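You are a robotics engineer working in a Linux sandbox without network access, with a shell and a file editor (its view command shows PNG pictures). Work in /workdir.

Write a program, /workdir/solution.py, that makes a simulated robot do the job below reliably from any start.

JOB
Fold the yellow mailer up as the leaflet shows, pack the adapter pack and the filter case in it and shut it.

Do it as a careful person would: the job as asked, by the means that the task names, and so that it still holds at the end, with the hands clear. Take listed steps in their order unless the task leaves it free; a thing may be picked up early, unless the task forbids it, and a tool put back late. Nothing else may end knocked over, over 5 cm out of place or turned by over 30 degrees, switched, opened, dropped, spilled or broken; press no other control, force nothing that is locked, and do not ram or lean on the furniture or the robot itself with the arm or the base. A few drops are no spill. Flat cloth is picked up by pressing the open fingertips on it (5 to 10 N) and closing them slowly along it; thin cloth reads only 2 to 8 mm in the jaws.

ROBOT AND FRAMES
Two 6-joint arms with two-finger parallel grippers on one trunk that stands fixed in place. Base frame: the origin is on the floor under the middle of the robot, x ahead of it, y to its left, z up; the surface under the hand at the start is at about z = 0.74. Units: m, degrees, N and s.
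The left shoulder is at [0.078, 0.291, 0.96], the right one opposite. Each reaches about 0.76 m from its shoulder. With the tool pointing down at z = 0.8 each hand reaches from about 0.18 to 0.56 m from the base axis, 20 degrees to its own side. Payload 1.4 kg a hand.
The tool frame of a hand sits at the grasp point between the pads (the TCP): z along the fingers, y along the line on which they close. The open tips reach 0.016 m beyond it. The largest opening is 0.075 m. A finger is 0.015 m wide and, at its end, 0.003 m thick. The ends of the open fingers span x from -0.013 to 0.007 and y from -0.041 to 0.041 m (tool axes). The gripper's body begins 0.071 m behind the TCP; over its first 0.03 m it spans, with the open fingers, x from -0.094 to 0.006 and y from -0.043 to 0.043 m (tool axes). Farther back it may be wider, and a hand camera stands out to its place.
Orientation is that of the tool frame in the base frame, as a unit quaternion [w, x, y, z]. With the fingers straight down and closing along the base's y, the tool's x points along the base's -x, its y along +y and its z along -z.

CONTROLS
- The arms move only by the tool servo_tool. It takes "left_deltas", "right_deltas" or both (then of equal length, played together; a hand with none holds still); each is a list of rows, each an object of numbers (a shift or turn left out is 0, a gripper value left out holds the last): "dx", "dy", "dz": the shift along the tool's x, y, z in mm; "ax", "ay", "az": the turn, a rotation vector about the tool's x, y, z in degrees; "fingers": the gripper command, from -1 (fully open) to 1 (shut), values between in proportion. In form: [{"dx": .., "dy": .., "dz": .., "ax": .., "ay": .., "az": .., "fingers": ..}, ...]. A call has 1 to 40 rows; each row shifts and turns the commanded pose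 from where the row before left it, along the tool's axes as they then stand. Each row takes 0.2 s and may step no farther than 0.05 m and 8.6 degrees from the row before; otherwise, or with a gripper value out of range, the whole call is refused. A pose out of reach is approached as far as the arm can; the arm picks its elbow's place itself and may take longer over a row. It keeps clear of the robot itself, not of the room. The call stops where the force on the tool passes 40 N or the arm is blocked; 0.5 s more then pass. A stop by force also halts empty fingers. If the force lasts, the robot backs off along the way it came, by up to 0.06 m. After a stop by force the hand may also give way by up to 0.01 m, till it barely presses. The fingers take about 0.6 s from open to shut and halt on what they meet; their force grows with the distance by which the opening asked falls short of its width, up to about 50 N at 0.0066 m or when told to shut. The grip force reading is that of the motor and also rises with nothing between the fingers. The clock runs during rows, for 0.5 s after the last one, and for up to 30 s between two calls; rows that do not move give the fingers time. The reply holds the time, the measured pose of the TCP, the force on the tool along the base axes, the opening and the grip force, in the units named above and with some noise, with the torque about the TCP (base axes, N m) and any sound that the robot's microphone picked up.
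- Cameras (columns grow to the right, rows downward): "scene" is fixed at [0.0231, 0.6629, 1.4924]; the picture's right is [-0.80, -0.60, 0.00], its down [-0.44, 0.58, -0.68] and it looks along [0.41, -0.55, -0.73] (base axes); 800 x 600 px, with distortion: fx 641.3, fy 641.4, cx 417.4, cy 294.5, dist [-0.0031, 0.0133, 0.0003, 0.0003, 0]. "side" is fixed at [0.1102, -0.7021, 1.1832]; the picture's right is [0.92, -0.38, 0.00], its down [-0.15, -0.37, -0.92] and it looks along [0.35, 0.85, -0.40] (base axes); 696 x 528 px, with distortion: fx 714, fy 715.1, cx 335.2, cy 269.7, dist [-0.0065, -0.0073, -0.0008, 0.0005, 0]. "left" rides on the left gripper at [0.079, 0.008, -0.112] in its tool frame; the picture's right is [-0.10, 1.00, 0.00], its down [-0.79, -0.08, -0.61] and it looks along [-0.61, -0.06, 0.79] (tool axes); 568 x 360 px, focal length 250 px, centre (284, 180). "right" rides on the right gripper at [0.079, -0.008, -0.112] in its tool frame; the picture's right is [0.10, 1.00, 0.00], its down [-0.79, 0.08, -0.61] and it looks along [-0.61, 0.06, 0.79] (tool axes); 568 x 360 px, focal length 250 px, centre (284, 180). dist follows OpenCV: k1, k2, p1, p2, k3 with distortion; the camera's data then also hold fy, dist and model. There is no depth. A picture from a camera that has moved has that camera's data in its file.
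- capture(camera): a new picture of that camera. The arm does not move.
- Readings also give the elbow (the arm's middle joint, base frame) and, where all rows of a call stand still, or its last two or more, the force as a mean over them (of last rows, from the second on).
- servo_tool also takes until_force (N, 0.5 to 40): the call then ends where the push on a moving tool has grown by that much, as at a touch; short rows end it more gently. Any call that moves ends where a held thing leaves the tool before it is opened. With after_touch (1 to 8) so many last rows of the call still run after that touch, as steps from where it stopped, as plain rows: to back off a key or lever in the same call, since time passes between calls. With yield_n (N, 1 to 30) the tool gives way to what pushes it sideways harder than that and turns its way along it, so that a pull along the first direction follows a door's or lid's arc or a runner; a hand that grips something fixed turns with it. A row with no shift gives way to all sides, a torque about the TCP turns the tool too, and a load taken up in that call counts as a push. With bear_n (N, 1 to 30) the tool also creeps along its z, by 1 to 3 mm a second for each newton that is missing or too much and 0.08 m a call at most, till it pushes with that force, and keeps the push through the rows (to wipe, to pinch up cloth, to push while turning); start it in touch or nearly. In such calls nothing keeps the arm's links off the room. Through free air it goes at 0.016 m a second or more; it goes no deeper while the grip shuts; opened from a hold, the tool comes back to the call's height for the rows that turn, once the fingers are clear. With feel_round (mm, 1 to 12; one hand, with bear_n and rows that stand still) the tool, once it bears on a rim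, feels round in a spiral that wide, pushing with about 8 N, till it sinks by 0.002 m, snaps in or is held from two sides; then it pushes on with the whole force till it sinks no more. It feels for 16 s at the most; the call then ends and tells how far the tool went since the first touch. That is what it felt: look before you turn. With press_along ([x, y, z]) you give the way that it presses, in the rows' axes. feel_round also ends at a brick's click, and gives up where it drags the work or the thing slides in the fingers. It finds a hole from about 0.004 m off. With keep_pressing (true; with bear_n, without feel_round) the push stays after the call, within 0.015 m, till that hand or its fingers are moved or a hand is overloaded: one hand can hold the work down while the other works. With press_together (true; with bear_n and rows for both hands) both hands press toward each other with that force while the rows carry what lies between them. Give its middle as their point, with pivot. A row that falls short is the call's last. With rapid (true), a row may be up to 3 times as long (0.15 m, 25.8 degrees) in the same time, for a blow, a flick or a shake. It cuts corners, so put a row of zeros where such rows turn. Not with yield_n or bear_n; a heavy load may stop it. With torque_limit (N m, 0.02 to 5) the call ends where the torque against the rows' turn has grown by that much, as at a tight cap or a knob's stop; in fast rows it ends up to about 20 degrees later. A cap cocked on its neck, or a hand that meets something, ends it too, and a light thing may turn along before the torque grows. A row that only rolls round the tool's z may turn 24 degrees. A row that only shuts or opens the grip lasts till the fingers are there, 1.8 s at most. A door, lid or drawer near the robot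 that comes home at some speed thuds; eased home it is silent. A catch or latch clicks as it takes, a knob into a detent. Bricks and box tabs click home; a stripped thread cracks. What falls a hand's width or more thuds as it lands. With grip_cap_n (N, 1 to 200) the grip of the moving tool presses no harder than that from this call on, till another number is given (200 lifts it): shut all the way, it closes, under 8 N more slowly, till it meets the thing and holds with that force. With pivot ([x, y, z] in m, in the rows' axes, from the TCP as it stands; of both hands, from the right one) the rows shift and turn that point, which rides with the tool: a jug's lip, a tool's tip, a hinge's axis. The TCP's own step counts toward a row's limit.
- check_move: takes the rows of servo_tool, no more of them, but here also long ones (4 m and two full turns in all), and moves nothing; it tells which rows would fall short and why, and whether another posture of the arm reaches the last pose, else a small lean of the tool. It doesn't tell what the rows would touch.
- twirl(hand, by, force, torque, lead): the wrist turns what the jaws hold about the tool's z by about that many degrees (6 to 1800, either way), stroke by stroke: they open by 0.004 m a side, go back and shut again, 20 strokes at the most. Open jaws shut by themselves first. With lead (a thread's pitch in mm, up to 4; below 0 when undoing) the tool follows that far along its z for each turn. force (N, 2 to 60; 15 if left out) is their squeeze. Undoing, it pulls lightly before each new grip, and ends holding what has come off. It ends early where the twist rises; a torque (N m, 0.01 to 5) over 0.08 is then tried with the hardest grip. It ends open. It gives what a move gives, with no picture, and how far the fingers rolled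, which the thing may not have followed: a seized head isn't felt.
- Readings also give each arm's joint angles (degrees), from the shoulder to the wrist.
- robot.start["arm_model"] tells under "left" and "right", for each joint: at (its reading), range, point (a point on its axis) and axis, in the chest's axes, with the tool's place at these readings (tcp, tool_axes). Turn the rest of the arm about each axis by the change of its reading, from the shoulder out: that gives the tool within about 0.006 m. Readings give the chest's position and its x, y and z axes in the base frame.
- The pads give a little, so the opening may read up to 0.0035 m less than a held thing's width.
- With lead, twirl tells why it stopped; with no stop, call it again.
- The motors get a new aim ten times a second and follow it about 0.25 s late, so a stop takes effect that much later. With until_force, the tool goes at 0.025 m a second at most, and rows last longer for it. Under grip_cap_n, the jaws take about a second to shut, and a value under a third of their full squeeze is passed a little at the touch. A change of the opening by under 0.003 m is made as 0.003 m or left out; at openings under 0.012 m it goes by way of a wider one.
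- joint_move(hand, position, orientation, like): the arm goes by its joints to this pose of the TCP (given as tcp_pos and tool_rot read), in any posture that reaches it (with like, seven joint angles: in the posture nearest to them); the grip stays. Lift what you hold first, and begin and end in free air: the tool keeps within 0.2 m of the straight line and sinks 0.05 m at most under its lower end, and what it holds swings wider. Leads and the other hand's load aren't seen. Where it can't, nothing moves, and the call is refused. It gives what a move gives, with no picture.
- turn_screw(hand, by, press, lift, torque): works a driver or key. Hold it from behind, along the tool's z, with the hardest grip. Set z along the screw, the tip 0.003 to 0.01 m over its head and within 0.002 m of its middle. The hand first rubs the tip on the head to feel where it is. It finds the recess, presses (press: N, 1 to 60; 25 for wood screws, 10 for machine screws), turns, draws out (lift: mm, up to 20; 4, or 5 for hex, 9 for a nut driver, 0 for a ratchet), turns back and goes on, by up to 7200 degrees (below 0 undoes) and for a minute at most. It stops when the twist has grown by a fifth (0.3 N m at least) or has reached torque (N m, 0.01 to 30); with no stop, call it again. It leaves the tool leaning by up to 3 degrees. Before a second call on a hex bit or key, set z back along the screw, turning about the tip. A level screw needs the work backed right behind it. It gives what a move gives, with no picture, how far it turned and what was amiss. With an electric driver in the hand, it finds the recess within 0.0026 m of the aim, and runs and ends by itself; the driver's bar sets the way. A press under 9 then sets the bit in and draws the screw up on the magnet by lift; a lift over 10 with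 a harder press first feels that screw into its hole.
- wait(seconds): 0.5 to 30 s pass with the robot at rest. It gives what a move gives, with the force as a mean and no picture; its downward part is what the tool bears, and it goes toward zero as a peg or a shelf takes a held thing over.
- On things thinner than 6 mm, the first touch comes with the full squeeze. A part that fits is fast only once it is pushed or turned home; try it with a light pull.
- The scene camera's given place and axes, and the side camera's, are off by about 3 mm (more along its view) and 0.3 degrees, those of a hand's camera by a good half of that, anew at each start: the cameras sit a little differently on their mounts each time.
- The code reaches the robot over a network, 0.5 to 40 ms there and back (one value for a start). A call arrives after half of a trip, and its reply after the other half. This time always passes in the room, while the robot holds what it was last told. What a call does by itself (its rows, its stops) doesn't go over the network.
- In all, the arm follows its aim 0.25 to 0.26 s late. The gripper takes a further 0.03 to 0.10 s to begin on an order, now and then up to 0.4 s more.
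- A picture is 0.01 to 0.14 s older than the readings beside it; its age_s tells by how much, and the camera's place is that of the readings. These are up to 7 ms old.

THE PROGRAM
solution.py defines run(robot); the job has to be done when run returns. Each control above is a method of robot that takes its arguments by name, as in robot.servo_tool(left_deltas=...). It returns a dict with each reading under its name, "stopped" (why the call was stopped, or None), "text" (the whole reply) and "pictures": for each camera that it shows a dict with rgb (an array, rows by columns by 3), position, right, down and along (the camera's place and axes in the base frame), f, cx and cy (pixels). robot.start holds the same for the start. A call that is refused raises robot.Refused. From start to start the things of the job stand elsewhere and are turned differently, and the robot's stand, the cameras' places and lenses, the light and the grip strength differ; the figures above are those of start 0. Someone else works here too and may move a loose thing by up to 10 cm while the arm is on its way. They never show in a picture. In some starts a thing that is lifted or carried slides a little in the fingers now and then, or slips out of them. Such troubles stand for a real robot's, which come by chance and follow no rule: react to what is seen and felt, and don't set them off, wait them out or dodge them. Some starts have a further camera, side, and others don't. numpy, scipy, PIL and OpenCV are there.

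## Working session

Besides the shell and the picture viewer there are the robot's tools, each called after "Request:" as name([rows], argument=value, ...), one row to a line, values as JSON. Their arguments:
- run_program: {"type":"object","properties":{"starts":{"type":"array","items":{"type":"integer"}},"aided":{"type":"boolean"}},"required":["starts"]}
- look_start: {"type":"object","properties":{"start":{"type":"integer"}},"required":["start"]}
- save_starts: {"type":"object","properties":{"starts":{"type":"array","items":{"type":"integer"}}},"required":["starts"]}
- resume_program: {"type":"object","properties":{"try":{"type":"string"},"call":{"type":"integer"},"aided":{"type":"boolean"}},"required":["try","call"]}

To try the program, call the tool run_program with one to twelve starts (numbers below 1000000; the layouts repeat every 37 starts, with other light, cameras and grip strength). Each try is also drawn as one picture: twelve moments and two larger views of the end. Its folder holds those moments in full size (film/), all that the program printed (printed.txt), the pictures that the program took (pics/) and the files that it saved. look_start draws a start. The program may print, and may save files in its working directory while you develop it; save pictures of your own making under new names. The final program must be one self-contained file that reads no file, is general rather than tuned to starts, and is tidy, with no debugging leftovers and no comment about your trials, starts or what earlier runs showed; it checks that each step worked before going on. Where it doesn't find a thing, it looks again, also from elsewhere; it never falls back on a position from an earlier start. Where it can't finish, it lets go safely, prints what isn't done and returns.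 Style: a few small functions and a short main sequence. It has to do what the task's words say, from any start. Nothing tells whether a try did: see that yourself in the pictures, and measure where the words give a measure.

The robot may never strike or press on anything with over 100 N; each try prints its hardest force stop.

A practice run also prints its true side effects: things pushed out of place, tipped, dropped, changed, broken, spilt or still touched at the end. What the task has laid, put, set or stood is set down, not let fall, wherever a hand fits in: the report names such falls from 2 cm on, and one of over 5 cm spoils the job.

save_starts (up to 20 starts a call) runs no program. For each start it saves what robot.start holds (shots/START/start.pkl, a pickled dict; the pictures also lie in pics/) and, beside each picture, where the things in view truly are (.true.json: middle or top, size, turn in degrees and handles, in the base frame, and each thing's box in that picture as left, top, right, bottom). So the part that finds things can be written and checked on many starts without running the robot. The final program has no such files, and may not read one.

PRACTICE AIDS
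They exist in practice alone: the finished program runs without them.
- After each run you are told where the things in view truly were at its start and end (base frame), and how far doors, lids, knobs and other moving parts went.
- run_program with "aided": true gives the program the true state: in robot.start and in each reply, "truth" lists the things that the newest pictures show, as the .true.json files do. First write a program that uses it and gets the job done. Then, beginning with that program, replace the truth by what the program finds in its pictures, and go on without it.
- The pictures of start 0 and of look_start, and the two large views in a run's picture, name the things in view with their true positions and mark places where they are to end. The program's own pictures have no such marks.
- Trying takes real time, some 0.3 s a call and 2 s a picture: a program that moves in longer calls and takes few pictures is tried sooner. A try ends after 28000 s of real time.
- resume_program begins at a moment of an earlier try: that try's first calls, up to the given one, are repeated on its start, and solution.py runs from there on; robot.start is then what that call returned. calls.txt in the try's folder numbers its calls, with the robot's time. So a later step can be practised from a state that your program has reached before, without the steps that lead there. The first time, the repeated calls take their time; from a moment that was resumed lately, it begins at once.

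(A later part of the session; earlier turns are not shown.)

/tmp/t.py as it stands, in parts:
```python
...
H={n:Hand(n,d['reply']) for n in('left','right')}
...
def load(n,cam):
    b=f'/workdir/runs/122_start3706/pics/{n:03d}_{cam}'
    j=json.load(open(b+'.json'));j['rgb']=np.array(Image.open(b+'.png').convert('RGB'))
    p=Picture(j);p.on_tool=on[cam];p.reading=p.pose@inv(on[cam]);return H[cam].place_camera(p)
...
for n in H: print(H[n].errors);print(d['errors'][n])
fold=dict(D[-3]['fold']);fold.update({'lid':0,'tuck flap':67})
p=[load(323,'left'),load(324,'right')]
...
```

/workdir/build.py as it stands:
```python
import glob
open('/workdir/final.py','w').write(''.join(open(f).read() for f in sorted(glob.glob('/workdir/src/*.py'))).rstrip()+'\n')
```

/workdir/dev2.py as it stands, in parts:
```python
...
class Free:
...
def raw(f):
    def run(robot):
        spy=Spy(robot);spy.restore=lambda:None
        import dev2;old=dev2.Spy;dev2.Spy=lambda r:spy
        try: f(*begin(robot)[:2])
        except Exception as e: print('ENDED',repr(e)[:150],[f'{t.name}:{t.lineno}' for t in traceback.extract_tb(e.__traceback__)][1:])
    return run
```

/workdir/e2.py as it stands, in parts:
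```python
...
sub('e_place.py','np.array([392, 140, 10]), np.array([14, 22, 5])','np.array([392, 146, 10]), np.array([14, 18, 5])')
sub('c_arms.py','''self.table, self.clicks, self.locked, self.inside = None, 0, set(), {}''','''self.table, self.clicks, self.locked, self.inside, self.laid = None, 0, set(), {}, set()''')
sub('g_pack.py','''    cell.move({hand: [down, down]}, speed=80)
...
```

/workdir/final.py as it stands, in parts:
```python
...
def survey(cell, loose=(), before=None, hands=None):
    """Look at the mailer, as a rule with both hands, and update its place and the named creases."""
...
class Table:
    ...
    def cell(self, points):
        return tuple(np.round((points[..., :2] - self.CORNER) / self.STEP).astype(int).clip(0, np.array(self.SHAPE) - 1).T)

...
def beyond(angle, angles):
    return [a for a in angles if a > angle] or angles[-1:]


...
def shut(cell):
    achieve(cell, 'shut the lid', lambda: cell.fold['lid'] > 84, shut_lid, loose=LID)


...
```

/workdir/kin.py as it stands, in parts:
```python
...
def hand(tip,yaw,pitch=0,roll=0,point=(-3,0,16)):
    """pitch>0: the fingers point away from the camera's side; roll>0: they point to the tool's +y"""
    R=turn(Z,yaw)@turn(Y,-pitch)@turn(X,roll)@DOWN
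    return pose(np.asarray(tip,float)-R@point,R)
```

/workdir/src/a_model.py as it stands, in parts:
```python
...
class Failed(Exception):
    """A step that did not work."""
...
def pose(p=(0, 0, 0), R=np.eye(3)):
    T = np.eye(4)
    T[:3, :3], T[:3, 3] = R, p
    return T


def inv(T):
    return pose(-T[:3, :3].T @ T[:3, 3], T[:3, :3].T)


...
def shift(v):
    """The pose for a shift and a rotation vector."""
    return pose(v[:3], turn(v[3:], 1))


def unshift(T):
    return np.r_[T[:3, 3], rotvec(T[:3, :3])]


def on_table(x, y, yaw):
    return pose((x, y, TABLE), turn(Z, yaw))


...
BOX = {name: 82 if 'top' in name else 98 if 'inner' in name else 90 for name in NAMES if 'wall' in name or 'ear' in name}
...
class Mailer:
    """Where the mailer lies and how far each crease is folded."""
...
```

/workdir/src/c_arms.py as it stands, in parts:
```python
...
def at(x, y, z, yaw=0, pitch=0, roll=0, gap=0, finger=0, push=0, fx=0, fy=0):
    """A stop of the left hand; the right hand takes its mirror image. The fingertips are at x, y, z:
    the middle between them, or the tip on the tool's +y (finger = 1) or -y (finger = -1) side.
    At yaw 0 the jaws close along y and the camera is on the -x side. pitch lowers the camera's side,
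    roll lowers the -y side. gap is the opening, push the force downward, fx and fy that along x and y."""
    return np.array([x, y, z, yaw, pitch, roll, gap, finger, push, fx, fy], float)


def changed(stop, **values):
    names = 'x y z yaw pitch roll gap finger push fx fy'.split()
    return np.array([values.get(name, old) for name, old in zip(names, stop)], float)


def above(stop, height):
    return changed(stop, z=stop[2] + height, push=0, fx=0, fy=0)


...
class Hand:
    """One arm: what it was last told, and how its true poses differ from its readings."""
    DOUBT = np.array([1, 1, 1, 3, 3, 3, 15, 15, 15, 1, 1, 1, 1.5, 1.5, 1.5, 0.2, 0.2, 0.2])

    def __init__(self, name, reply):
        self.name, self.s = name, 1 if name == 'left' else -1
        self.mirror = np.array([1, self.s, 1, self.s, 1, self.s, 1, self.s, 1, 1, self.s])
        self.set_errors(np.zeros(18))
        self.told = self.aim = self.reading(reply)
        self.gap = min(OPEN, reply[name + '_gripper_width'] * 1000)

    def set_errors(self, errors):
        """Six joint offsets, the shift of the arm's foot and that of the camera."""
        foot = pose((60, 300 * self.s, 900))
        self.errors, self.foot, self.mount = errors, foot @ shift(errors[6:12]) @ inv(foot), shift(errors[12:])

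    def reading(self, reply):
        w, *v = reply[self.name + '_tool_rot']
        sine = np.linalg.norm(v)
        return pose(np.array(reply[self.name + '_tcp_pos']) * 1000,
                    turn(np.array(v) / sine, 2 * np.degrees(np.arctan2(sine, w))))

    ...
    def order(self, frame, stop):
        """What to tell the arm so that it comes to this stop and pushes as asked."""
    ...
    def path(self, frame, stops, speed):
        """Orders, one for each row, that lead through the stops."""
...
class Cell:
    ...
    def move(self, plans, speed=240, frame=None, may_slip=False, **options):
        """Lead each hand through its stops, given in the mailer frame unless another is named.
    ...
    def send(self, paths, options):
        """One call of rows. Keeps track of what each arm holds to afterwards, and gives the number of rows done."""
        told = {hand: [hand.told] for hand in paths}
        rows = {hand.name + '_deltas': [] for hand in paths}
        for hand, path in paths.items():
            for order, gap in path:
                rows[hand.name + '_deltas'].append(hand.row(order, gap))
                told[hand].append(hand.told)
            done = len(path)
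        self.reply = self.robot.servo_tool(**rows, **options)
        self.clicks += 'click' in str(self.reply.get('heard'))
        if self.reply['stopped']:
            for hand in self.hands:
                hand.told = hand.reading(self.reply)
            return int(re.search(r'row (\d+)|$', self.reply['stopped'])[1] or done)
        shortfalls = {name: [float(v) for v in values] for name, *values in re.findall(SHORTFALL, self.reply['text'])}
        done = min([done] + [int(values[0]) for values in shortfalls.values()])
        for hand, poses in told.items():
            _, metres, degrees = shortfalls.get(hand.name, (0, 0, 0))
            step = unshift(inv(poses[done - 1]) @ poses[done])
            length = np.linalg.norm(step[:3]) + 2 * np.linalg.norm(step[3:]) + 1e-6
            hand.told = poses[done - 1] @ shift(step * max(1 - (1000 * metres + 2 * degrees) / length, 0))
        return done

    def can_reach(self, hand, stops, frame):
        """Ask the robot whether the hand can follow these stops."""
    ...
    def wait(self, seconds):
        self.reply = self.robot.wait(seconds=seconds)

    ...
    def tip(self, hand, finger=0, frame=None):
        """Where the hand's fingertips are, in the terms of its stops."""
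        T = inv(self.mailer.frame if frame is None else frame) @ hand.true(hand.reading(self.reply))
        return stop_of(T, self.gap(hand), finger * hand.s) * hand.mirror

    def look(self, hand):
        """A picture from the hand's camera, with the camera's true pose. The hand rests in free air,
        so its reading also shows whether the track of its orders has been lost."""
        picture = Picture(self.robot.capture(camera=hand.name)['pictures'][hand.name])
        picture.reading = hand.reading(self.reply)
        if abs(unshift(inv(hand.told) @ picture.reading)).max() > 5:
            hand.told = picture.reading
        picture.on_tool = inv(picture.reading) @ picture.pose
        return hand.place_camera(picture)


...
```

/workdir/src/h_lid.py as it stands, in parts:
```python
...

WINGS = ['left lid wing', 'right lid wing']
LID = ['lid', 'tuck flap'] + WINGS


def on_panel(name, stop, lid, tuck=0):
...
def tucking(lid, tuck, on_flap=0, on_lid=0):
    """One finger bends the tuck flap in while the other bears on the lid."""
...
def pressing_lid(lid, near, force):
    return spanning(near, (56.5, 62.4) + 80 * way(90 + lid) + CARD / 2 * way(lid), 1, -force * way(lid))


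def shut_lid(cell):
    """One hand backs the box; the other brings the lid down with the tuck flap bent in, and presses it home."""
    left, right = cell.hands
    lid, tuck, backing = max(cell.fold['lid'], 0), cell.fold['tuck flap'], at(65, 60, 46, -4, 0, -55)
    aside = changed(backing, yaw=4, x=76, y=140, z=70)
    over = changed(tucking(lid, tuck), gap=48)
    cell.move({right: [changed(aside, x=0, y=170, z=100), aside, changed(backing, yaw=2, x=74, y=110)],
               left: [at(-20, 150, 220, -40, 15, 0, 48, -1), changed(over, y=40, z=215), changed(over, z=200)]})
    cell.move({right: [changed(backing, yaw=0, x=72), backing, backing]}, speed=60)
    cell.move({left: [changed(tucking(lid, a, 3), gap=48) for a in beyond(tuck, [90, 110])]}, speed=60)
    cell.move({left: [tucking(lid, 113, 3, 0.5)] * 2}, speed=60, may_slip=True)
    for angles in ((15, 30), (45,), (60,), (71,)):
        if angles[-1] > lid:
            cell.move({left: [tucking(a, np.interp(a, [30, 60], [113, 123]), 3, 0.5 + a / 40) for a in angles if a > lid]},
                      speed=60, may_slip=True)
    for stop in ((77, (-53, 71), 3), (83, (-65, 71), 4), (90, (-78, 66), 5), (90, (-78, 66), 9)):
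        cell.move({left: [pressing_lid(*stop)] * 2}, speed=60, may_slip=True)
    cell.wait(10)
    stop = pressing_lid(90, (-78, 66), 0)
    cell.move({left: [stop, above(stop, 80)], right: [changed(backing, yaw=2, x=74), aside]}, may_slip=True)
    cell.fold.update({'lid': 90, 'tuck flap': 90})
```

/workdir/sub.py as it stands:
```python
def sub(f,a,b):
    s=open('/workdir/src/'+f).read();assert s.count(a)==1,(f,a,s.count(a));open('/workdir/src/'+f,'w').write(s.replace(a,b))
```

```bash
cd /workdir && cat > drift.py <<'EOF'
import sys,glob,re
import numpy as np
A={'L':[],'R':[]}
for run in sys.argv[1:]:
  for f in sorted(glob.glob(f'runs/{run}_start*/log.txt')):
    out=[]
    for l in open(f):
        if '!STOP' in l or '!KEY' in l: out.append('['+' '.join(l.split()[:9])[1:70]+']')
        if ' survey:' in l and 'capture' not in l:
            for h,o in re.findall(r' ([LR])\[[^\]]*\]\[([^\]]*)\]',l):
                o=np.array(eval(o));A[h].append(o)
                if np.linalg.norm(o)>3.4: out.append(f'{l.split()[0]}{h}{o.tolist()}'.replace(' ',''))
    print(f[5:-8],' '.join(out))
for h in A: print(h,len(A[h]),np.mean(A[h],0),np.std(A[h],0))
EOF
python drift.py 119 120 123 | cut -c1-900
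```

```text
119_start2972 183L[-2,0,-3]
119_start2973 61L[-2,3,1] 104R[-3,0,-3] 140L[2,0,-3] 196L[1,5,-2] 303L[-1,4,0]
119_start2974 
119_start2975 48R[0,3,-2] 163R[-3,1,-3] 180R[-2,2,-3] [STOP 211 roll_side stopped in row 7 (right hand):] 247R[-2,-2,-3]
119_start2976 127R[-2,1,-3] [KEY 156 roll_side left ow 2: the arm would] [KEY 157 roll_side left ow 1: the arm would] [KEY 158 roll_side left ow 1: the arm would] [KEY 159 roll_side left ow 1: the arm would] [KEY 160 roll_side left ow 1: the arm would] [KEY 161 roll_side left ow 1: the arm would] 168L[0,1,5] 188L[-1,1,4] 204L[-2,1,5] 211L[0,1,5] 231L[-3,2,4]
119_start2977 
119_start2978 300R[-3,1,-3]
119_start2979 60R[-4,3,0] 300L[-1,-4,-2]
119_start2980 
119_start2981 176L[2,3,-1] 219R[-3,1,-4] 246L[4,0,1] 284L[3,2,2]
119_start2982 220R[-2,4,-1]
119_start2983 
120_start2984 36R[3,-1,-2] 235L[-2,-1,-3]
120_start2985 [STOP 57 drag stopped in row 14 (right hand):] [STOP 59 drag stopped in row 1 (right hand):] 65R[-1,2,-5] [STOP 86 drag stopped in row 13 (left hand):] [STOP 87 drag stopped in row 1 (right hand):] [STOP 90 drag stopped in row 3 (right hand):] 95L[-2,2,-2] 95R[-2,1,-7] 107L[-3,0,-2] 107R[1,0,4] 164L[-4,-1,-2] 164R[2,-1,3] 175L[-2,2,-2] [STOP 194 catch_front_wall stopped in row 2 (left hand):] [STOP 235 fold_back_wall stopped in row 17 (right hand):] 243R[-1,2,-7]
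120_start2986 139R[-2,-2,-3]
120_start2987 144R[-2,2,-2]
120_start2988 [STOP 155 roll_side stopped in row 7 (left hand):] [STOP 176 roll_side stopped in row 7 (right hand):] [STOP 200 bring stopped in row 5 (right hand):] 276R[-2,2,-3]
120_start2989 48R[-3,0,-2] 73R[-2,-3,0] 239R[-3,1,-2]
120_start2990 
120_start2991 
120_start2992 
120_start2993 48R[0,2,-3] 86R[-2,0,-3] [STOP 202 roll_side stopped in row 7 (left hand):] 211L[0,5,0] 231L[-1,4,-1] 231R[-4,-2,-1] 281R[-1,-3,-3] 336L[-1,3,-2]
120_start2994 35L[5,1,0] 35R[-3,2,1] 48R[-1,2,-3] 125R[-2,2,-3] 271R[-4,3,-2] 300R[-4,2,-3]
120_start2995 48R[0,0,-4]
123_start3706 36R[0,2,-4]
L 483 [-0.13250518  0.41200828 -0.29399586] [1.16498222 1.12104871 1.07700661]
R 433 [-0.60508083  0.29099307 -0.81755196] [1.15483602 1.08457043 1.29360356]
```

```bash
cd /workdir && cp -r src old/src_122 && python - <<'EOF'
from sub import sub
sub('c_arms.py','''        self.told = self.aim = self.reading(reply)
        self.gap =''','''        self.told = self.aim = self.reading(reply)
        self.trust = np.inf
        self.gap =''')
sub('c_arms.py','''    """One arm: what it was last told, and how its true poses differ from its readings."""''',
'''    """One arm: what it was last told, how many readings that knowledge is worth, and how its true poses
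    differ from its readings."""''')
sub('c_arms.py','''                hand.told = hand.reading(self.reply)
            return int''','''                hand.told, hand.trust = hand.reading(self.reply), 0.3
            return int''')
sub('c_arms.py','''            hand.told = poses[done - 1] @ shift(step * max(1 - (1000 * metres + 2 * degrees) / length, 0))
''','''            hand.told = poses[done - 1] @ shift(step * max(1 - (1000 * metres + 2 * degrees) / length, 0))
            if hand.name in shortfalls:
                hand.trust = 0.3
''')
sub('c_arms.py','''        so its reading also shows whether the track of its orders has been lost."""''',
'''        so its reading also mends the track of its orders, which a stop or a shortfall leaves in doubt."""''')
sub('c_arms.py','''        if abs(unshift(inv(hand.told) @ picture.reading)).max() > 5:
            hand.told = picture.reading
''','''        off = unshift(inv(hand.told) @ picture.reading)
        hand.trust = 1 if abs(off).max() > 5 else hand.trust + 1
        hand.told = hand.told @ shift(off / hand.trust)
''')
sub('h_lid.py','''def shut_lid(cell):''','''def lower_lid(cell, lid, bend):
    """Bring the lid down from this angle while bending the tuck flap in. Tells whether the flap went in:
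    if it lands on the front wall, the hand fails to sink over the last stretch."""
    for angles in ((15, 30), (45,), (60,), (71,)):
        height = cell.tip(cell.left, -1)[2]
        stops = [tucking(a, np.interp(a, [30, 60], [113, bend]), 3, 0.5 + a / 40) for a in angles if a > lid]
        if stops:
            cell.move({cell.left: stops}, speed=60, may_slip=True)
    return lid >= 60 or height - cell.tip(cell.left, -1)[2] > 12


def shut_lid(cell):''')
sub('h_lid.py','''    for angles in ((15, 30), (45,), (60,), (71,)):
        if angles[-1] > lid:
            cell.move({left: [tucking(a, np.interp(a, [30, 60], [113, 123]), 3, 0.5 + a / 40) for a in angles if a > lid]},
                      speed=60, may_slip=True)
    for stop''','''    if not (lower_lid(cell, lid, 126) or lower_lid(cell, 30, 138) or lower_lid(cell, 30, 146)):
        raise Failed('the tuck flap lands on the front wall')
    for stop''')
EOF
python build.py && cat >> /tmp/t.py <<'EOF'
pickle.dump({n:H[n].errors for n in H},open('/workdir/err3706.pkl','wb'))
for b in (123,126,138,146):
    for a in (45,60,71): print(b,a,tucking(a,np.interp(a,[30,60],[113,b]),3,2))
EOF
python /tmp/t.py | tail -12
cat > solution.py <<'EOF'
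import sys;sys.path.insert(0,'/workdir')
from dev2 import *
def test(spy,cell):
    E=pickle.load(open('/workdir/err3706.pkl','rb'))
    for h in cell.hands: h.set_errors(E[h.name])
    F=on_table(406,145.6,9.4)
    cell.mailer=Mailer(F,{**Mailer(F).fold,**BOX,'lid':0,'tuck flap':67,'left lid wing':90,'right lid wing':90})
    cell.table=Free()
    left,right=cell.hands
    backing=at(65, 60, 46, -4, 0, -55);aside = changed(backing, yaw=4, x=76, y=140, z=70)
    s=tucking(0,113,3,.5);left.told=left.aim=left.order(F,s);left.gap=s[6]
    right.told=right.aim=right.order(F,backing*right.mirror);right.gap=0
    for lid,bend in((0,123),(30,138),(30,146)):
        ok=lower_lid(cell,lid,bend);print(bend,ok)
        if ok: break
    for stop in ((77, (-53, 71), 3), (83, (-65, 71), 4), (90, (-78, 66), 5), (90, (-78, 66), 9)):
        cell.move({left: [pressing_lid(*stop)] * 2}, speed=60, may_slip=True)
    cell.wait(10)
    stop = pressing_lid(90, (-78, 66), 0)
    cell.move({left: [stop, above(stop, 80)], right: [changed(backing, yaw=2, x=74), aside]}, may_slip=True)
    cell.fold.update({'lid': 90, 'tuck flap': 90})
    survey(cell,LID)
    print(open('log.txt').read())
run=raw(test)
EOF
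```

```text
123 45 [-31.3 -45.  111.9 -90.   15.   30.2  29.7  -1.    2.3   1.5   0. ]
123 60 [-38.5 -45.   87.4 -90.   15.   35.9  30.3  -1.    1.6   2.    0. ]
123 71 [-41.5 -45.   68.8 -90.   15.   35.9  34.   -1.    1.2   2.3   0. ]
126 45 [-30.6 -45.  111.6 -90.   15.   30.2  29.4  -1.    2.2   1.5   0. ]
126 60 [-36.9 -45.   87.4 -90.   15.   35.9  29.4  -1.    1.4   2.    0. ]
126 71 [-40.  -45.   69.1 -90.   15.   35.9  32.9  -1.    1.    2.2   0. ]
138 45 [-27.5 -45.  110.8 -90.   15.   30.2  27.7  -1.    1.9   1.5   0. ]
138 60 [-30.7 -45.   88.5 -90.   15.   35.9  24.9  -1.    0.8   1.9   0. ]
138 71 [-34.1 -45.   71.3 -90.   15.   35.9  27.9  -1.    0.4   2.    0. ]
146 45 [-25.5 -45.  110.4 -90.   15.   30.2  26.5  -1.    1.7   1.6   0. ]
146 60 [-26.8 -45.   89.9 -90.   15.   35.9  21.4  -1.    0.4   1.7   0. ]
146 71 [-30.5 -45.   73.5 -90.   15.   35.9  24.   -1.    0.1   1.7   0. ]
```

Request:
resume_program(try="122_start3706", call=286, aided=true)

```text
start 3706: the program ran to its end; ended at 633 s after 19 calls; force stops 0; side effects: none; picture: runs/127_start3706/film.png
truly, at the start (base frame, m): yellow mailer middle [0.401, 0.219, 0.741], turned -87.0 degrees; adapter pack middle [0.326, -0.053, 0.753], turned 76.0 degrees; yellow mailer inside top [0.405, 0.219, 0.743], turned -87.0 degrees; filter case middle [0.414, -0.075, 0.752], turned 76.0 degrees; yellow mailer front wall middle [0.314, 0.214, 0.741], turned to 0.0 degrees (shut 90.0, open 0.0); yellow mailer left front ear middle [0.309, 0.324, 0.741], turned to -0.0 degrees (shut 90.0, open 0.0); yellow mailer left outer wall middle [0.394, 0.338, 0.741], turned to -0.0 degrees (shut 90.0, open 0.0); yellow mailer right front ear middle [0.321, 0.105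, 0.741], turned to -0.0 degrees (shut 90.0, open 0.0); yellow mailer left wall top middle [0.392, 0.372, 0.741], turned to 0.0 degrees (shut 90.0, open 0.0); yellow mailer right outer wall middle [0.407, 0.1, 0.741], turned to -0.0 degrees (shut 90.0, open 0.0); yellow mailer left inner wall middle [0.391, 0.405, 0.741], turned to 0.0 degrees (shut 90.0, open 0.0); yellow mailer back wall middle [0.488, 0.224, 0.741], turned to -0.0 degrees (shut 90.0, open 0.0); yellow mailer left back ear middle [0.48, 0.334, 0.741], turned to 0.0 degrees (shut 90.0, open 0.0); yellow mailer right wall top middle [0.409, 0.067, 0.741], turned to 0.0 degrees (shut 90.0, open 0.0); yellow mailer right back ear middle [0.492, 0.114, 0.741], turned to 0.0 degrees (shut 90.0, open 0.0); yellow mailer right inner wall middle [0.411, 0.033, 0.741], turned to 0.0 degrees (shut 90.0, open 0.0)
truly, at the end (base frame, m): yellow mailer middle [0.418, 0.149, 0.741], turned -86.0 degrees; adapter pack middle [0.409, 0.185, 0.752], turned 95.0 degrees; yellow mailer inside top [0.422, 0.149, 0.743], turned -86.0 degrees; filter case middle [0.416, 0.111, 0.751], turned 96.0 degrees; yellow mailer right lid wing middle [0.421, 0.072, 0.816], turned to 90.8 degrees (shut 90.0, open 0.0); yellow mailer right wall top middle [0.425, 0.064, 0.803], turned to 83.2 degrees (shut 90.0, open 0.0); yellow mailer left lid wing middle [0.409, 0.226, 0.816], turned to 89.3 degrees (shut 90.0, open 0.0); yellow mailer left wall top middle [0.412, 0.234, 0.803], turned to 83.1 degrees (shut 90.0, open 0.0); yellow mailer tuck flap middle [0.358, 0.145, 0.857], turned to 53.4 degrees (shut 90.0, open 0.0); goods tray middle [0.37, -0.064, 0.746], turned 76.0 degrees; yellow mailer right outer wall middle [0.425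, 0.061, 0.772], turned to 89.6 degrees (shut 90.0, open 0.0); yellow mailer right inner wall middle [0.425, 0.068, 0.773], turned to 96.1 degrees (shut 90.0, open 0.0); yellow mailer left outer wall middle [0.412, 0.237, 0.772], turned to 89.6 degrees (shut 90.0, open 0.0); yellow mailer right back ear middle [0.456, 0.067, 0.77], turned to 89.5 degrees (shut 90.0, open 0.0); yellow mailer lid middle [0.429, 0.15, 0.834], turned to 53.9 degrees (shut 90.0, open 0.0); yellow mailer front wall middle [0.363, 0.145, 0.772], turned to 91.0 degrees (shut 90.0, open 0.0)
truly, parts that move: yellow mailer front wall turns from 90 (shut) to 0 (open) degrees: 0 at the start, 0 to 91.3 on the way, 91 at the end; yellow mailer left front ear turns from 90 (shut) to 0 (open) degrees: -0 at the start, -0 to -0 on the way, -0 at the end; yellow mailer left outer wall turns from 90 (shut) to 0 (open) degrees: -0 at the start, -0 to 89.6 on the way, 89.6 at the end; yellow mailer right front ear turns from 90 (shut) to 0 (open) degrees: -0 at the start, -0 to -0 on the way, -0 at the end; yellow mailer left wall top turns from 90 (shut) to 0 (open) degrees: 0 at the start, 0 to 83.1 on the way, 83.1 at the end; yellow mailer right outer wall turns from 90 (shut) to 0 (open) degrees: -0 at the start, -0 to 89.6 on the way, 89.6 at the end; yellow mailer left inner wall turns from 90 (shut) to 0 (open) degrees: 0 at the start, 0 to 96.3 on the way, 96.1 at the end; yellow mailer back wall turns from 90 (shut) to 0 (open) degrees: -0 at the start, -0 to 91.3 on the way, 91.2 at the end
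123 False
138 False
146 True
1 lower_lid:1453 L[-3,-44,144][0,-2,5]w30F[3,-2,4]  fw=90 bw=91 lid=28 tf=108 lbe=90 lwt=83 liw=96 llw=89 rbe=90 row=90 rwt=83 riw=96 rlw=91 M=(406,148,10,0,0) ada=(395,182,752,101,0) fil=(409,112,751,101,0) 
2 lower_lid:1453 L[-19,-44,124][-2,-1,5]w30F[0,0,5]  lid=42 tf=110 
3 lower_lid:1453 L[-30,-44,100][-6,-2,3]w30F[-2,0,4]  lid=60 tf=104 M=(410,149,11,0,0) ada=(398,183,752,102,0) fil=(413,112,751,102,0) 
4 lower_lid:1453 L[-21,-45,94][5,-3,14]w34F[-12,2,18]  fw=91 bw=90 lid=61 M=(420,149,10,0,0) ada=(408,184,752,101,0) fil=(422,113,751,101,0) 
5 lower_lid:1453 L[-19,-44,118][-5,-1,0]w27F[-3,0,-2]  bw=91 lid=52 tf=96 M=(419,150,9,0,0) ada=(407,184,752,100,0) fil=(421,113,751,100,0) 
6 lower_lid:1453 L[-24,-43,102][-6,0,4]w25F[-9,2,12]  bw=90 lid=61 tf=99 ada=(408,184,752,100,0) 
7 lower_lid:1453 L[-19,-45,96][1,-1,15]w30F[-15,-1,25]  bw=89 lid=62 M=(424,150,8,0,0) ada=(413,185,752,100,0) fil=(426,113,751,100,0) 
8 lower_lid:1453 L[-18,-43,117][-6,0,-1]w28F[2,-3,-2]  bw=91 lid=53 tf=91 M=(423,152,7,0,0) ada=(412,187,752,98,0) fil=(423,114,751,99,0) 
9 lower_lid:1453 L[-26,-42,96][-10,2,-2]w22F[-2,-1,4]  lid=67 tf=94 fil=(423,114,751,98,0) 
10 lower_lid:1453 L[-30,-42,80][-11,2,-2]w22F[-4,0,5]  lid=76 tf=87 M=(424,152,7,0,0) ada=(413,187,752,98,0) fil=(424,115,751,98,0) 
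11 test:17 L[-43,-44,76][0,-1,4]w34F[-1,2,2]  lid=78 tf=66 M=(418,149,4,0,0) ada=(409,185,752,95,0) fil=(417,112,751,96,0) 
12 test:17 L[-49,-43,72][1,-1,4]w42F[-1,2,2]  lid=83 fil=(417,111,751,96,0) 
13 test:17 L[-52,-42,68][3,0,7]w54F[-3,2,8]  lid=86 tf=52 M=(419,149,4,0,0) 
14 test:17 L[-53,-42,67][6,-3,8]w54F[-3,0,12]  tf=47 
15 test:18 wait lid=87 tf=43 
16 test:20 L[-55,-44,145][-4,1,0]w54F[5,-2,-2] R[78,142,71][2,2,1]w0F[-6,-1,0]  lid=54 tf=53 M=(418,149,4,0,0) fil=(416,111,751,96,0) goo=(370,-64,746,76,0) 
17 survey:766 L[-60,169,171][-5,-1,1]w0F[2,0,0] R[-54,171,172][1,1,2]w0F[1,2,1]  low=90 
18 survey:767 capture  
19 survey:767 capture  
  seen 0.62 0.93 [417.9 147.8   4.1] [-0.1 -1.2  0.1] lid=57/54 tf=45/53 llw=92/89 rlw=92/91
```

```bash
cd /workdir && python - <<'EOF'
from sub import sub
sub('h_lid.py','''LID = ['lid', 'tuck flap'] + WINGS
''','''LID = ['lid', 'tuck flap'] + WINGS
BACKING = at(62, 60, 46, -4, 0, -55)
''')
sub('h_lid.py','''def shut_lid(cell):''','''def tuck_in(cell, lid, bends=(126, 138, 146)):
    """Lower the lid till the flap is in. A flap that lands on the wall shoves the box back, along with the
    backing hand, which shows by how much."""
    for bend in bends:
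        if lower_lid(cell, lid, bend):
            return
        lid, slid = 30, cell.tip(cell.right)[0] - 60
        cell.move({cell.left: [tucking(45, 120, 3, 1)]}, speed=60, may_slip=True)
        cell.mailer.frame = cell.mailer.frame @ pose((slid, 0, 0))
        cell.move({cell.right: [BACKING]}, speed=60)
    raise Failed('the tuck flap lands on the front wall')


def shut_lid(cell):''')
sub('h_lid.py','''    if not (lower_lid(cell, lid, 126) or lower_lid(cell, 30, 138) or lower_lid(cell, 30, 146)):
        raise Failed('the tuck flap lands on the front wall')
''','''    tuck_in(cell, lid)
''')
sub('h_lid.py','''    lid, tuck, backing = max(cell.fold['lid'], 0), cell.fold['tuck flap'], at(65, 60, 46, -4, 0, -55)
''','''    lid, tuck = max(cell.fold['lid'], 0), cell.fold['tuck flap']
''')
s=open('src/h_lid.py').read()
i=s.index('def shut_lid')
s=s[:i]+s[i:].replace('backing','BACKING')
open('src/h_lid.py','w').write(s)
EOF
python build.py && sed -n '/^def lower_lid/,$p' src/h_lid.py
cat > t_jam.py <<'EOF'
import sys;sys.path.insert(0,'/workdir')
from dev2 import *
def test(spy,cell):
    E=pickle.load(open('/workdir/err3706.pkl','rb'))
    for h in cell.hands: h.set_errors(E[h.name])
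    F=on_table(406,145.6,9.4)
    cell.mailer=Mailer(F,{**Mailer(F).fold,**BOX,'lid':0,'tuck flap':67,'left lid wing':90,'right lid wing':90})
    cell.table=Free()
    left,right=cell.hands
    backing=at(65, 60, 46, -4, 0, -55);aside = changed(backing, yaw=4, x=76, y=140, z=70)
    s=tucking(0,113,3,.5);left.told=left.aim=left.order(F,s);left.gap=s[6]
    right.told=right.aim=right.order(F,backing*right.mirror);right.gap=0
    cell.move({right:[BACKING]*2},speed=60)
    tuck_in(cell,0,BENDS)
    for stop in ((77, (-53, 71), 3), (83, (-65, 71), 4), (90, (-78, 66), 5), (90, (-78, 66), 9)):
        cell.move({left: [pressing_lid(*stop)] * 2}, speed=60, may_slip=True)
    cell.wait(10)
    stop = pressing_lid(90, (-78, 66), 0)
    cell.move({left: [stop, above(stop, 80)], right: [changed(backing, yaw=2, x=74), aside]}, may_slip=True)
    cell.fold.update({'lid': 90, 'tuck flap': 90})
    survey(cell,LID)
    print(open('log.txt').read())
run=raw(test)
BENDS=(120,138,146)
EOF
cp t_jam.py solution.py
```

```text
def lower_lid(cell, lid, bend):
    """Bring the lid down from this angle while bending the tuck flap in. Tells whether the flap went in:
    if it lands on the front wall, the hand fails to sink over the last stretch."""
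    for angles in ((15, 30), (45,), (60,), (71,)):
        height = cell.tip(cell.left, -1)[2]
        stops = [tucking(a, np.interp(a, [30, 60], [113, bend]), 3, 0.5 + a / 40) for a in angles if a > lid]
        if stops:
            cell.move({cell.left: stops}, speed=60, may_slip=True)
    return lid >= 60 or height - cell.tip(cell.left, -1)[2] > 12


def tuck_in(cell, lid, bends=(126, 138, 146)):
    """Lower the lid till the flap is in. A flap that lands on the wall shoves the box back, along with the
    backing hand, which shows by how much."""
    for bend in bends:
        if lower_lid(cell, lid, bend):
            return
        lid, slid = 30, cell.tip(cell.right)[0] - 60
        cell.move({cell.left: [tucking(45, 120, 3, 1)]}, speed=60, may_slip=True)
        cell.mailer.frame = cell.mailer.frame @ pose((slid, 0, 0))
        cell.move({cell.right: [BACKING]}, speed=60)
    raise Failed('the tuck flap lands on the front wall')


def shut_lid(cell):
    """One hand backs the box; the other brings the lid down with the tuck flap bent in, and presses it home."""
    left, right = cell.hands
    lid, tuck = max(cell.fold['lid'], 0), cell.fold['tuck flap']
    aside = changed(BACKING, yaw=4, x=76, y=140, z=70)
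    over = changed(tucking(lid, tuck), gap=48)
    cell.move({right: [changed(aside, x=0, y=170, z=100), aside, changed(BACKING, yaw=2, x=74, y=110)],
               left: [at(-20, 150, 220, -40, 15, 0, 48, -1), changed(over, y=40, z=215), changed(over, z=200)]})
    cell.move({right: [changed(BACKING, yaw=0, x=72), BACKING, BACKING]}, speed=60)
    cell.move({left: [changed(tucking(lid, a, 3), gap=48) for a in beyond(tuck, [90, 110])]}, speed=60)
    cell.move({left: [tucking(lid, 113, 3, 0.5)] * 2}, speed=60, may_slip=True)
    tuck_in(cell, lid)
    for stop in ((77, (-53, 71), 3), (83, (-65, 71), 4), (90, (-78, 66), 5), (90, (-78, 66), 9)):
        cell.move({left: [pressing_lid(*stop)] * 2}, speed=60, may_slip=True)
    cell.wait(10)
    stop = pressing_lid(90, (-78, 66), 0)
    cell.move({left: [stop, above(stop, 80)], right: [changed(BACKING, yaw=2, x=74), aside]}, may_slip=True)
    cell.fold.update({'lid': 90, 'tuck flap': 90})
```

Request:
resume_program(try="122_start3706", call=286, aided=true)

```text
start 3706: the program ran to its end; ended at 631 s after 19 calls; force stops 0; side effects: none; picture: runs/128_start3706/film.png
truly, at the start (base frame, m): yellow mailer middle [0.401, 0.219, 0.741], turned -87.0 degrees; adapter pack middle [0.326, -0.053, 0.753], turned 76.0 degrees; yellow mailer inside top [0.405, 0.219, 0.743], turned -87.0 degrees; filter case middle [0.414, -0.075, 0.752], turned 76.0 degrees; yellow mailer front wall middle [0.314, 0.214, 0.741], turned to 0.0 degrees (shut 90.0, open 0.0); yellow mailer left front ear middle [0.309, 0.324, 0.741], turned to -0.0 degrees (shut 90.0, open 0.0); yellow mailer left outer wall middle [0.394, 0.338, 0.741], turned to -0.0 degrees (shut 90.0, open 0.0); yellow mailer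 right front ear middle [0.321, 0.105, 0.741], turned to -0.0 degrees (shut 90.0, open 0.0); yellow mailer left wall top middle [0.392, 0.372, 0.741], turned to 0.0 degrees (shut 90.0, open 0.0); yellow mailer right outer wall middle [0.407, 0.1, 0.741], turned to -0.0 degrees (shut 90.0, open 0.0); yellow mailer left inner wall middle [0.391, 0.405, 0.741], turned to 0.0 degrees (shut 90.0, open 0.0); yellow mailer back wall middle [0.488, 0.224, 0.741], turned to -0.0 degrees (shut 90.0, open 0.0); yellow mailer left back ear middle [0.48, 0.334, 0.741], turned to 0.0 degrees (shut 90.0, open 0.0); yellow mailer right wall top middle [0.409, 0.067, 0.741], turned to 0.0 degrees (shut 90.0, open 0.0); yellow mailer right back ear middle [0.492, 0.114, 0.741], turned to 0.0 degrees (shut 90.0, open 0.0); yellow mailer right inner wall middle [0.411, 0.033, 0.741], turned to 0.0 degrees (shut 90.0, open 0.0)
truly, at the end (base frame, m): yellow mailer middle [0.426, 0.15, 0.741], turned -85.0 degrees; filter case middle [0.424, 0.113, 0.751], turned 96.0 degrees; yellow mailer right wall top middle [0.433, 0.065, 0.803], turned to 83.2 degrees (shut 90.0, open 0.0); yellow mailer left wall top middle [0.419, 0.235, 0.803], turned to 83.1 degrees (shut 90.0, open 0.0); yellow mailer left front ear middle [0.387, 0.232, 0.771], turned to 89.5 degrees (shut 90.0, open 0.0); yellow mailer right outer wall middle [0.433, 0.062, 0.772], turned to 89.6 degrees (shut 90.0, open 0.0); goods tray middle [0.37, -0.064, 0.746], turned 76.0 degrees; yellow mailer right lid wing middle [0.433, 0.074, 0.778], turned to 90.8 degrees (shut 90.0, open 0.0); yellow mailer right inner wall middle [0.432, 0.069, 0.773], turned to 96.1 degrees (shut 90.0, open 0.0); yellow mailer left outer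 wall middle [0.418, 0.238, 0.772], turned to 89.6 degrees (shut 90.0, open 0.0); yellow mailer left lid wing middle [0.42, 0.227, 0.778], turned to 89.3 degrees (shut 90.0, open 0.0); yellow mailer left inner wall middle [0.419, 0.231, 0.773], turned to 96.2 degrees (shut 90.0, open 0.0); yellow mailer right back ear middle [0.464, 0.068, 0.77], turned to 89.5 degrees (shut 90.0, open 0.0); yellow mailer lid middle [0.426, 0.15, 0.8], turned to 91.2 degrees (shut 90.0, open 0.0); yellow mailer front wall middle [0.369, 0.146, 0.772], turned to 89.2 degrees (shut 90.0, open 0.0); yellow mailer tuck flap middle [0.372, 0.146, 0.771], turned to 88.4 degrees (shut 90.0, open 0.0)
truly, parts that move: yellow mailer front wall turns from 90 (shut) to 0 (open) degrees: 0 at the start, 0 to 91.3 on the way, 89.2 at the end; yellow mailer left front ear turns from 90 (shut) to 0 (open) degrees: -0 at the start, -0 to 89.5 on the way, 89.5 at the end; yellow mailer left outer wall turns from 90 (shut) to 0 (open) degrees: -0 at the start, -0 to 89.6 on the way, 89.6 at the end; yellow mailer right front ear turns from 90 (shut) to 0 (open) degrees: -0 at the start, -0 to -0 on the way, -0 at the end; yellow mailer left wall top turns from 90 (shut) to 0 (open) degrees: 0 at the start, 0 to 83.1 on the way, 83.1 at the end; yellow mailer right outer wall turns from 90 (shut) to 0 (open) degrees: -0 at the start, -0 to 89.6 on the way, 89.6 at the end; yellow mailer left inner wall turns from 90 (shut) to 0 (open) degrees: 0 at the start, 0 to 96.3 on the way, 96.2 at the end; yellow mailer back wall turns from 90 (shut) to 0 (open) degrees: -0 at the start, -0 to 91.3 on the way, 91.2 at the end
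1 test:13 R[64,62,45][2,2,-1]w0F[6,3,-1]  fw=90 bw=90 lid=3 tf=108 lbe=90 liw=96 llw=89 rbe=90 row=90 rwt=83 riw=96 rlw=91 M=(406,148,10,0,0) ada=(395,182,752,101,0) fil=(409,112,751,101,0) 
2 lower_lid:1454 L[-3,-45,145][1,-2,6]w30F[0,0,3]  bw=91 lid=27 lwt=83 
3 lower_lid:1454 L[-20,-44,124][-2,-2,5]w30F[0,-2,3]  lid=43 tf=109 
4 lower_lid:1454 L[-31,-43,100][-5,-1,4]w30F[1,-2,2]  lid=60 tf=106 M=(409,149,10,0,0) ada=(397,183,752,101,0) fil=(411,112,751,101,0) 
5 lower_lid:1454 L[-22,-45,94][5,-3,15]w34F[-7,-1,16]  fw=91 bw=90 lid=61 M=(419,149,10,0,0) ada=(407,183,752,101,0) fil=(421,112,751,101,0) 
6 tuck_in:1465 L[-20,-43,120][-5,0,0]w29F[-3,0,-1]  bw=91 lid=50 tf=93 M=(418,150,9,0,0) ada=(406,184,752,100,0) fil=(419,113,751,100,0) 
7 tuck_in:1467 R[65,60,48][3,0,2]w0F[-9,-3,2]  lid=51 tf=92 
8 lower_lid:1454 L[-22,-42,119][-8,1,1]w29F[-5,2,2]  bw=90 lid=50 tf=103 M=(424,152,9,0,0) ada=(412,186,752,100,0) fil=(425,114,751,100,0) 
9 lower_lid:1454 L[-27,-41,96][-9,3,-1]w24F[-6,0,7]  lid=65 tf=107 M=(430,153,7,0,0) ada=(419,189,752,98,0) fil=(429,116,751,98,0) 
10 lower_lid:1454 L[-30,-41,80][-10,3,-2]w28F[-3,0,4]  lid=75 tf=102 M=(431,154,7,0,0) fil=(430,116,751,98,0) 
11 test:16 L[-41,-44,77][2,-1,5]w34F[-2,2,2]  fw=90 bw=91 lid=77 tf=100 M=(427,151,5,0,0) ada=(417,187,752,96,0) fil=(425,113,751,96,0) 
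12 test:16 L[-48,-43,72][2,-1,3]w42F[-1,1,2]  lid=82 tf=96 M=(426,150,5,0,0) ada=(416,186,752,96,0) fil=(424,113,751,96,0) 
13 test:16 L[-52,-43,64][3,-2,3]w54F[4,0,2]  fw=89 lid=90 tf=90 
14 test:16 L[-55,-43,62][3,-4,3]w54F[2,-1,2]  lid=91 tf=88 
15 test:17 wait  
16 test:19 L[-55,-42,145][-5,2,0]w54F[-2,2,-2] R[78,140,69][2,0,-1]w0F[8,2,-4]  goo=(370,-64,746,76,0) 
17 survey:766 L[-60,168,171][-5,-2,1]w0F[4,0,1] R[-54,172,170][1,2,0]w0F[2,2,0]  low=90 
18 survey:767 capture lfe=90 
19 survey:767 capture  
  seen 0.49 0.90 [426.  149.1   4.4] [ 0.  -0.9 -0.6] lid=91/91 tf=122/88 llw=118/89 rlw=90/91
```

```bash
cd /workdir && grep -n -A3 "^def beyond" src/*.py && python - <<'EOF'
s=open('src/h_lid.py').read()
i=s.index('def lower_lid');j=s.index('def shut_lid')
s=s[:i]+'''def lower_lid(cell, lid, tuck, more):
    """From these angles, bend the tuck flap in and bring the lid down. Tells whether the flap went in:
    if it lands on the front wall, the hand fails to sink over the last stretch."""
    def bend(angle):
        return np.interp(angle, [30, 60], [113, 126]) + more

    hand = cell.left
    cell.move({hand: [changed(tucking(lid, a, 3), gap=48) for a in beyond(tuck, [90, bend(lid) - 3])]}, speed=60)
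    cell.move({hand: [tucking(lid, bend(lid), 3, 0.5)] * 2}, speed=60, may_slip=True)
    for angles in ((15, 30), (45,), (60,), (71,)):
        height = cell.tip(hand, -1)[2]
        if angles[-1] > lid:
            cell.move({hand: [tucking(a, bend(a), 3, 0.5 + a / 40) for a in angles if a > lid]}, speed=60, may_slip=True)
    return lid >= 60 or height - cell.tip(hand, -1)[2] > 12


def tuck_in(cell, lid, tuck, extras=(0, 10, 16)):
    """Lower the lid till the flap is in, bending it further each time. A flap that lands on the wall shoves
    the box back along with the backing hand, which shows by how much."""
    for more in extras:
        if lower_lid(cell, lid, tuck, more):
            return
        lid, tuck, slid = 45, 95, cell.tip(cell.right)[0] - 60
        cell.move({cell.left: [tucking(lid, 115), changed(tucking(lid, 115), gap=48)]}, speed=60, may_slip=True)
        cell.mailer.frame = cell.mailer.frame @ pose((slid, 0, 0))
        cell.move({cell.right: [changed(BACKING, fx=-2)]}, speed=60)
    raise Failed('the tuck flap lands on the front wall')


'''+s[j:]
old='''    cell.move({left: [changed(tucking(lid, a, 3), gap=48) for a in beyond(tuck, [90, 110])]}, speed=60)
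    cell.move({left: [tucking(lid, 113, 3, 0.5)] * 2}, speed=60, may_slip=True)
    tuck_in(cell, lid)
'''
assert old in s
s=s.replace(old,'    tuck_in(cell, lid, tuck)\n')
open('src/h_lid.py','w').write(s)
t=open('t_jam.py').read().replace('tuck_in(cell,0,BENDS)','tuck_in(cell,0,100,BENDS)').replace('(120,138,146)','(-8,10,16)')
open('t_jam.py','w').write(t)
EOF
python build.py; cp t_jam.py solution.py
```

```text
src/f_fold.py:9:def beyond(angle, angles):
src/f_fold.py-10-    return [a for a in angles if a > angle] or angles[-1:]
src/f_fold.py-11-
src/f_fold.py-12-
```

Request:
resume_program(try="122_start3706", call=286, aided=true)

```text
start 3706: the program ran to its end; ended at 636 s after 22 calls; force stops 0; side effects: none; picture: runs/129_start3706/film.png
truly, at the start (base frame, m): yellow mailer middle [0.401, 0.219, 0.741], turned -87.0 degrees; adapter pack middle [0.326, -0.053, 0.753], turned 76.0 degrees; yellow mailer inside top [0.405, 0.219, 0.743], turned -87.0 degrees; filter case middle [0.414, -0.075, 0.752], turned 76.0 degrees; yellow mailer front wall middle [0.314, 0.214, 0.741], turned to 0.0 degrees (shut 90.0, open 0.0); yellow mailer left front ear middle [0.309, 0.324, 0.741], turned to -0.0 degrees (shut 90.0, open 0.0); yellow mailer left outer wall middle [0.394, 0.338, 0.741], turned to -0.0 degrees (shut 90.0, open 0.0); yellow mailer right front ear middle [0.321, 0.105, 0.741], turned to -0.0 degrees (shut 90.0, open 0.0); yellow mailer left wall top middle [0.392, 0.372, 0.741], turned to 0.0 degrees (shut 90.0, open 0.0); yellow mailer right outer wall middle [0.407, 0.1, 0.741], turned to -0.0 degrees (shut 90.0, open 0.0); yellow mailer left inner wall middle [0.391, 0.405, 0.741], turned to 0.0 degrees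 (shut 90.0, open 0.0); yellow mailer back wall middle [0.488, 0.224, 0.741], turned to -0.0 degrees (shut 90.0, open 0.0); yellow mailer left back ear middle [0.48, 0.334, 0.741], turned to 0.0 degrees (shut 90.0, open 0.0); yellow mailer right wall top middle [0.409, 0.067, 0.741], turned to 0.0 degrees (shut 90.0, open 0.0); yellow mailer right back ear middle [0.492, 0.114, 0.741], turned to 0.0 degrees (shut 90.0, open 0.0); yellow mailer right inner wall middle [0.411, 0.033, 0.741], turned to 0.0 degrees (shut 90.0, open 0.0)
truly, at the end (base frame, m): yellow mailer middle [0.418, 0.149, 0.741], turned -84.0 degrees; filter case middle [0.417, 0.111, 0.751], turned 97.0 degrees; yellow mailer right wall top middle [0.427, 0.064, 0.803], turned to 83.2 degrees (shut 90.0, open 0.0); yellow mailer left wall top middle [0.408, 0.234, 0.803], turned to 83.1 degrees (shut 90.0, open 0.0); yellow mailer left front ear middle [0.377, 0.23, 0.771], turned to 89.5 degrees (shut 90.0, open 0.0); yellow mailer right outer wall middle [0.428, 0.061, 0.772], turned to 89.6 degrees (shut 90.0, open 0.0); yellow mailer right lid wing middle [0.427, 0.073, 0.778], turned to 90.8 degrees (shut 90.0, open 0.0); yellow mailer right inner wall middle [0.427, 0.068, 0.773], turned to 96.1 degrees (shut 90.0, open 0.0); goods tray middle [0.37, -0.064, 0.746], turned 76.0 degrees; yellow mailer left outer wall middle [0.408, 0.237, 0.772], turned to 89.6 degrees (shut 90.0, open 0.0); yellow mailer left lid wing middle [0.41, 0.226, 0.778], turned to 89.3 degrees (shut 90.0, open 0.0); yellow mailer left inner wall middle [0.409, 0.23, 0.773], turned to 96.2 degrees (shut 90.0, open 0.0); yellow mailer right back ear middle [0.458, 0.068, 0.77], turned to 89.5 degrees (shut 90.0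, open 0.0); yellow mailer lid middle [0.418, 0.149, 0.8], turned to 91.0 degrees (shut 90.0, open 0.0); yellow mailer front wall middle [0.361, 0.143, 0.772], turned to 89.1 degrees (shut 90.0, open 0.0); yellow mailer tuck flap middle [0.364, 0.143, 0.771], turned to 88.6 degrees (shut 90.0, open 0.0)
truly, parts that move: yellow mailer front wall turns from 90 (shut) to 0 (open) degrees: 0 at the start, 0 to 91.3 on the way, 89.1 at the end; yellow mailer left front ear turns from 90 (shut) to 0 (open) degrees: -0 at the start, -0 to 89.5 on the way, 89.5 at the end; yellow mailer left outer wall turns from 90 (shut) to 0 (open) degrees: -0 at the start, -0 to 89.6 on the way, 89.6 at the end; yellow mailer right front ear turns from 90 (shut) to 0 (open) degrees: -0 at the start, -0 to -0 on the way, -0 at the end; yellow mailer left wall top turns from 90 (shut) to 0 (open) degrees: 0 at the start, 0 to 83.1 on the way, 83.1 at the end; yellow mailer right outer wall turns from 90 (shut) to 0 (open) degrees: -0 at the start, -0 to 89.6 on the way, 89.6 at the end; yellow mailer left inner wall turns from 90 (shut) to 0 (open) degrees: 0 at the start, 0 to 96.3 on the way, 96.2 at the end; yellow mailer back wall turns from 90 (shut) to 0 (open) degrees: -0 at the start, -0 to 91.3 on the way, 91.3 at the end
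1 test:13 R[64,62,45][2,2,-1]w0F[5,3,-1]  fw=90 bw=90 lid=3 tf=108 lbe=90 liw=96 llw=89 rbe=90 row=90 rwt=83 riw=96 rlw=91 M=(406,148,10,0,0) ada=(395,182,752,101,0) fil=(409,112,751,101,0) 
2 lower_lid:1454 L[46,-44,169][-6,0,2]w48F[-3,2,1]  tf=98 
3 lower_lid:1455 L[38,-45,168][-4,-2,3]w31F[4,-2,3]  lid=4 tf=101 
4 lower_lid:1459 L[-7,-45,146][1,-3,5]w31F[2,-3,4]  bw=91 lid=28 lwt=83 
5 lower_lid:1459 L[-22,-43,124][-1,-1,4]w31F[-1,-1,6]  lid=43 tf=104 M=(407,149,10,0,0) ada=(396,182,752,101,0) fil=(410,112,751,101,0) 
6 lower_lid:1459 L[-30,-43,99][-3,-1,2]w31F[0,0,4]  lid=60 tf=105 M=(409,149,10,0,0) ada=(397,183,752,101,0) fil=(412,112,751,101,0) 
7 lower_lid:1459 L[-23,-45,93][5,-3,14]w36F[-10,0,18]  fw=91 bw=90 lid=61 M=(417,150,10,0,0) ada=(405,183,752,101,0) fil=(419,112,751,101,0) 
8 tuck_in:1470 L[-18,-42,125][-6,-1,1]w48F[-2,1,-1]  fw=90 bw=91 lid=48 tf=87 M=(415,150,9,0,0) ada=(404,184,752,100,0) fil=(417,112,751,100,0) 
9 tuck_in:1472 R[59,61,45][2,1,0]w0F[9,3,-2]   
10 lower_lid:1454 L[-10,-42,125][-10,1,-2]w49F[-1,-4,2]  bw=90 lid=43 tf=115 M=(419,151,8,0,0) ada=(408,185,752,99,0) fil=(420,113,751,99,0) 
11 lower_lid:1455 L[-14,-44,121][-5,1,1]w25F[2,-2,2]  lid=44 tf=127 M=(421,151,7,0,0) ada=(409,186,752,98,0) 
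12 lower_lid:1459 L[-24,-42,99][-5,1,2]w25F[-3,-1,6]  lid=60 tf=128 M=(421,151,8,0,0) ada=(410,185,752,99,0) fil=(421,113,751,99,0) 
13 lower_lid:1459 L[-27,-42,82][-7,1,1]w29F[-4,0,6]  lid=71 tf=124 M=(423,151,8,0,0) ada=(411,185,752,99,0) fil=(423,113,751,99,0) 
14 test:16 L[-42,-45,77][1,-2,5]w35F[0,1,2]  bw=91 lid=76 tf=101 M=(419,150,7,0,0) ada=(409,184,752,98,0) fil=(419,111,751,98,0) 
15 test:16 L[-47,-44,73][2,-2,4]w42F[-2,2,1]  lid=82 tf=97 M=(419,149,7,0,0) ada=(408,184,752,98,0) 
16 test:16 L[-52,-43,65][3,-2,3]w54F[-2,2,2]  fw=89 lid=89 tf=91 M=(420,149,7,0,0) ada=(409,184,752,98,0) fil=(420,111,751,98,0) 
17 test:16 L[-55,-42,63][4,-3,4]w54F[1,-1,3]  lid=91 tf=89 M=(418,149,6,0,0) ada=(408,184,752,97,0) fil=(417,111,751,97,0) 
18 test:17 wait  
19 test:19 L[-54,-44,144][-4,0,0]w54F[0,0,-2] R[78,141,72][2,1,2]w0F[-13,-2,2]   
20 survey:766 L[-60,168,172][-5,-2,2]w0F[1,-1,1] R[-53,171,172][2,1,2]w0F[2,3,0]  low=90 goo=(370,-64,746,76,0) 
21 survey:767 capture lfe=90 
22 survey:767 capture  
  seen 0.49 0.91 [418.3 147.6   6. ] [ 0.3 -1.4 -0. ] lid=91/91 tf=121/89 llw=118/89 rlw=90/91
```

```bash
cd /workdir && cat > t_half.py <<'EOF'
import sys;sys.path.insert(0,'/workdir')
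from dev2 import *
def test(spy,cell):
    E=pickle.load(open('/workdir/err3706.pkl','rb'))
    for h in cell.hands: h.set_errors(E[h.name])
    F=on_table(403.2,147.2,5)
    cell.mailer=Mailer(F,{**Mailer(F).fold,**BOX,'lid':56,'tuck flap':48,'left lid wing':90,'right lid wing':90})
    cell.table=Free()
    survey(cell,LID)
    try: shut(cell)
    finally: print(open('log.txt').read())
run=raw(test)
EOF
cp t_half.py solution.py
```

```text
(no output)
```

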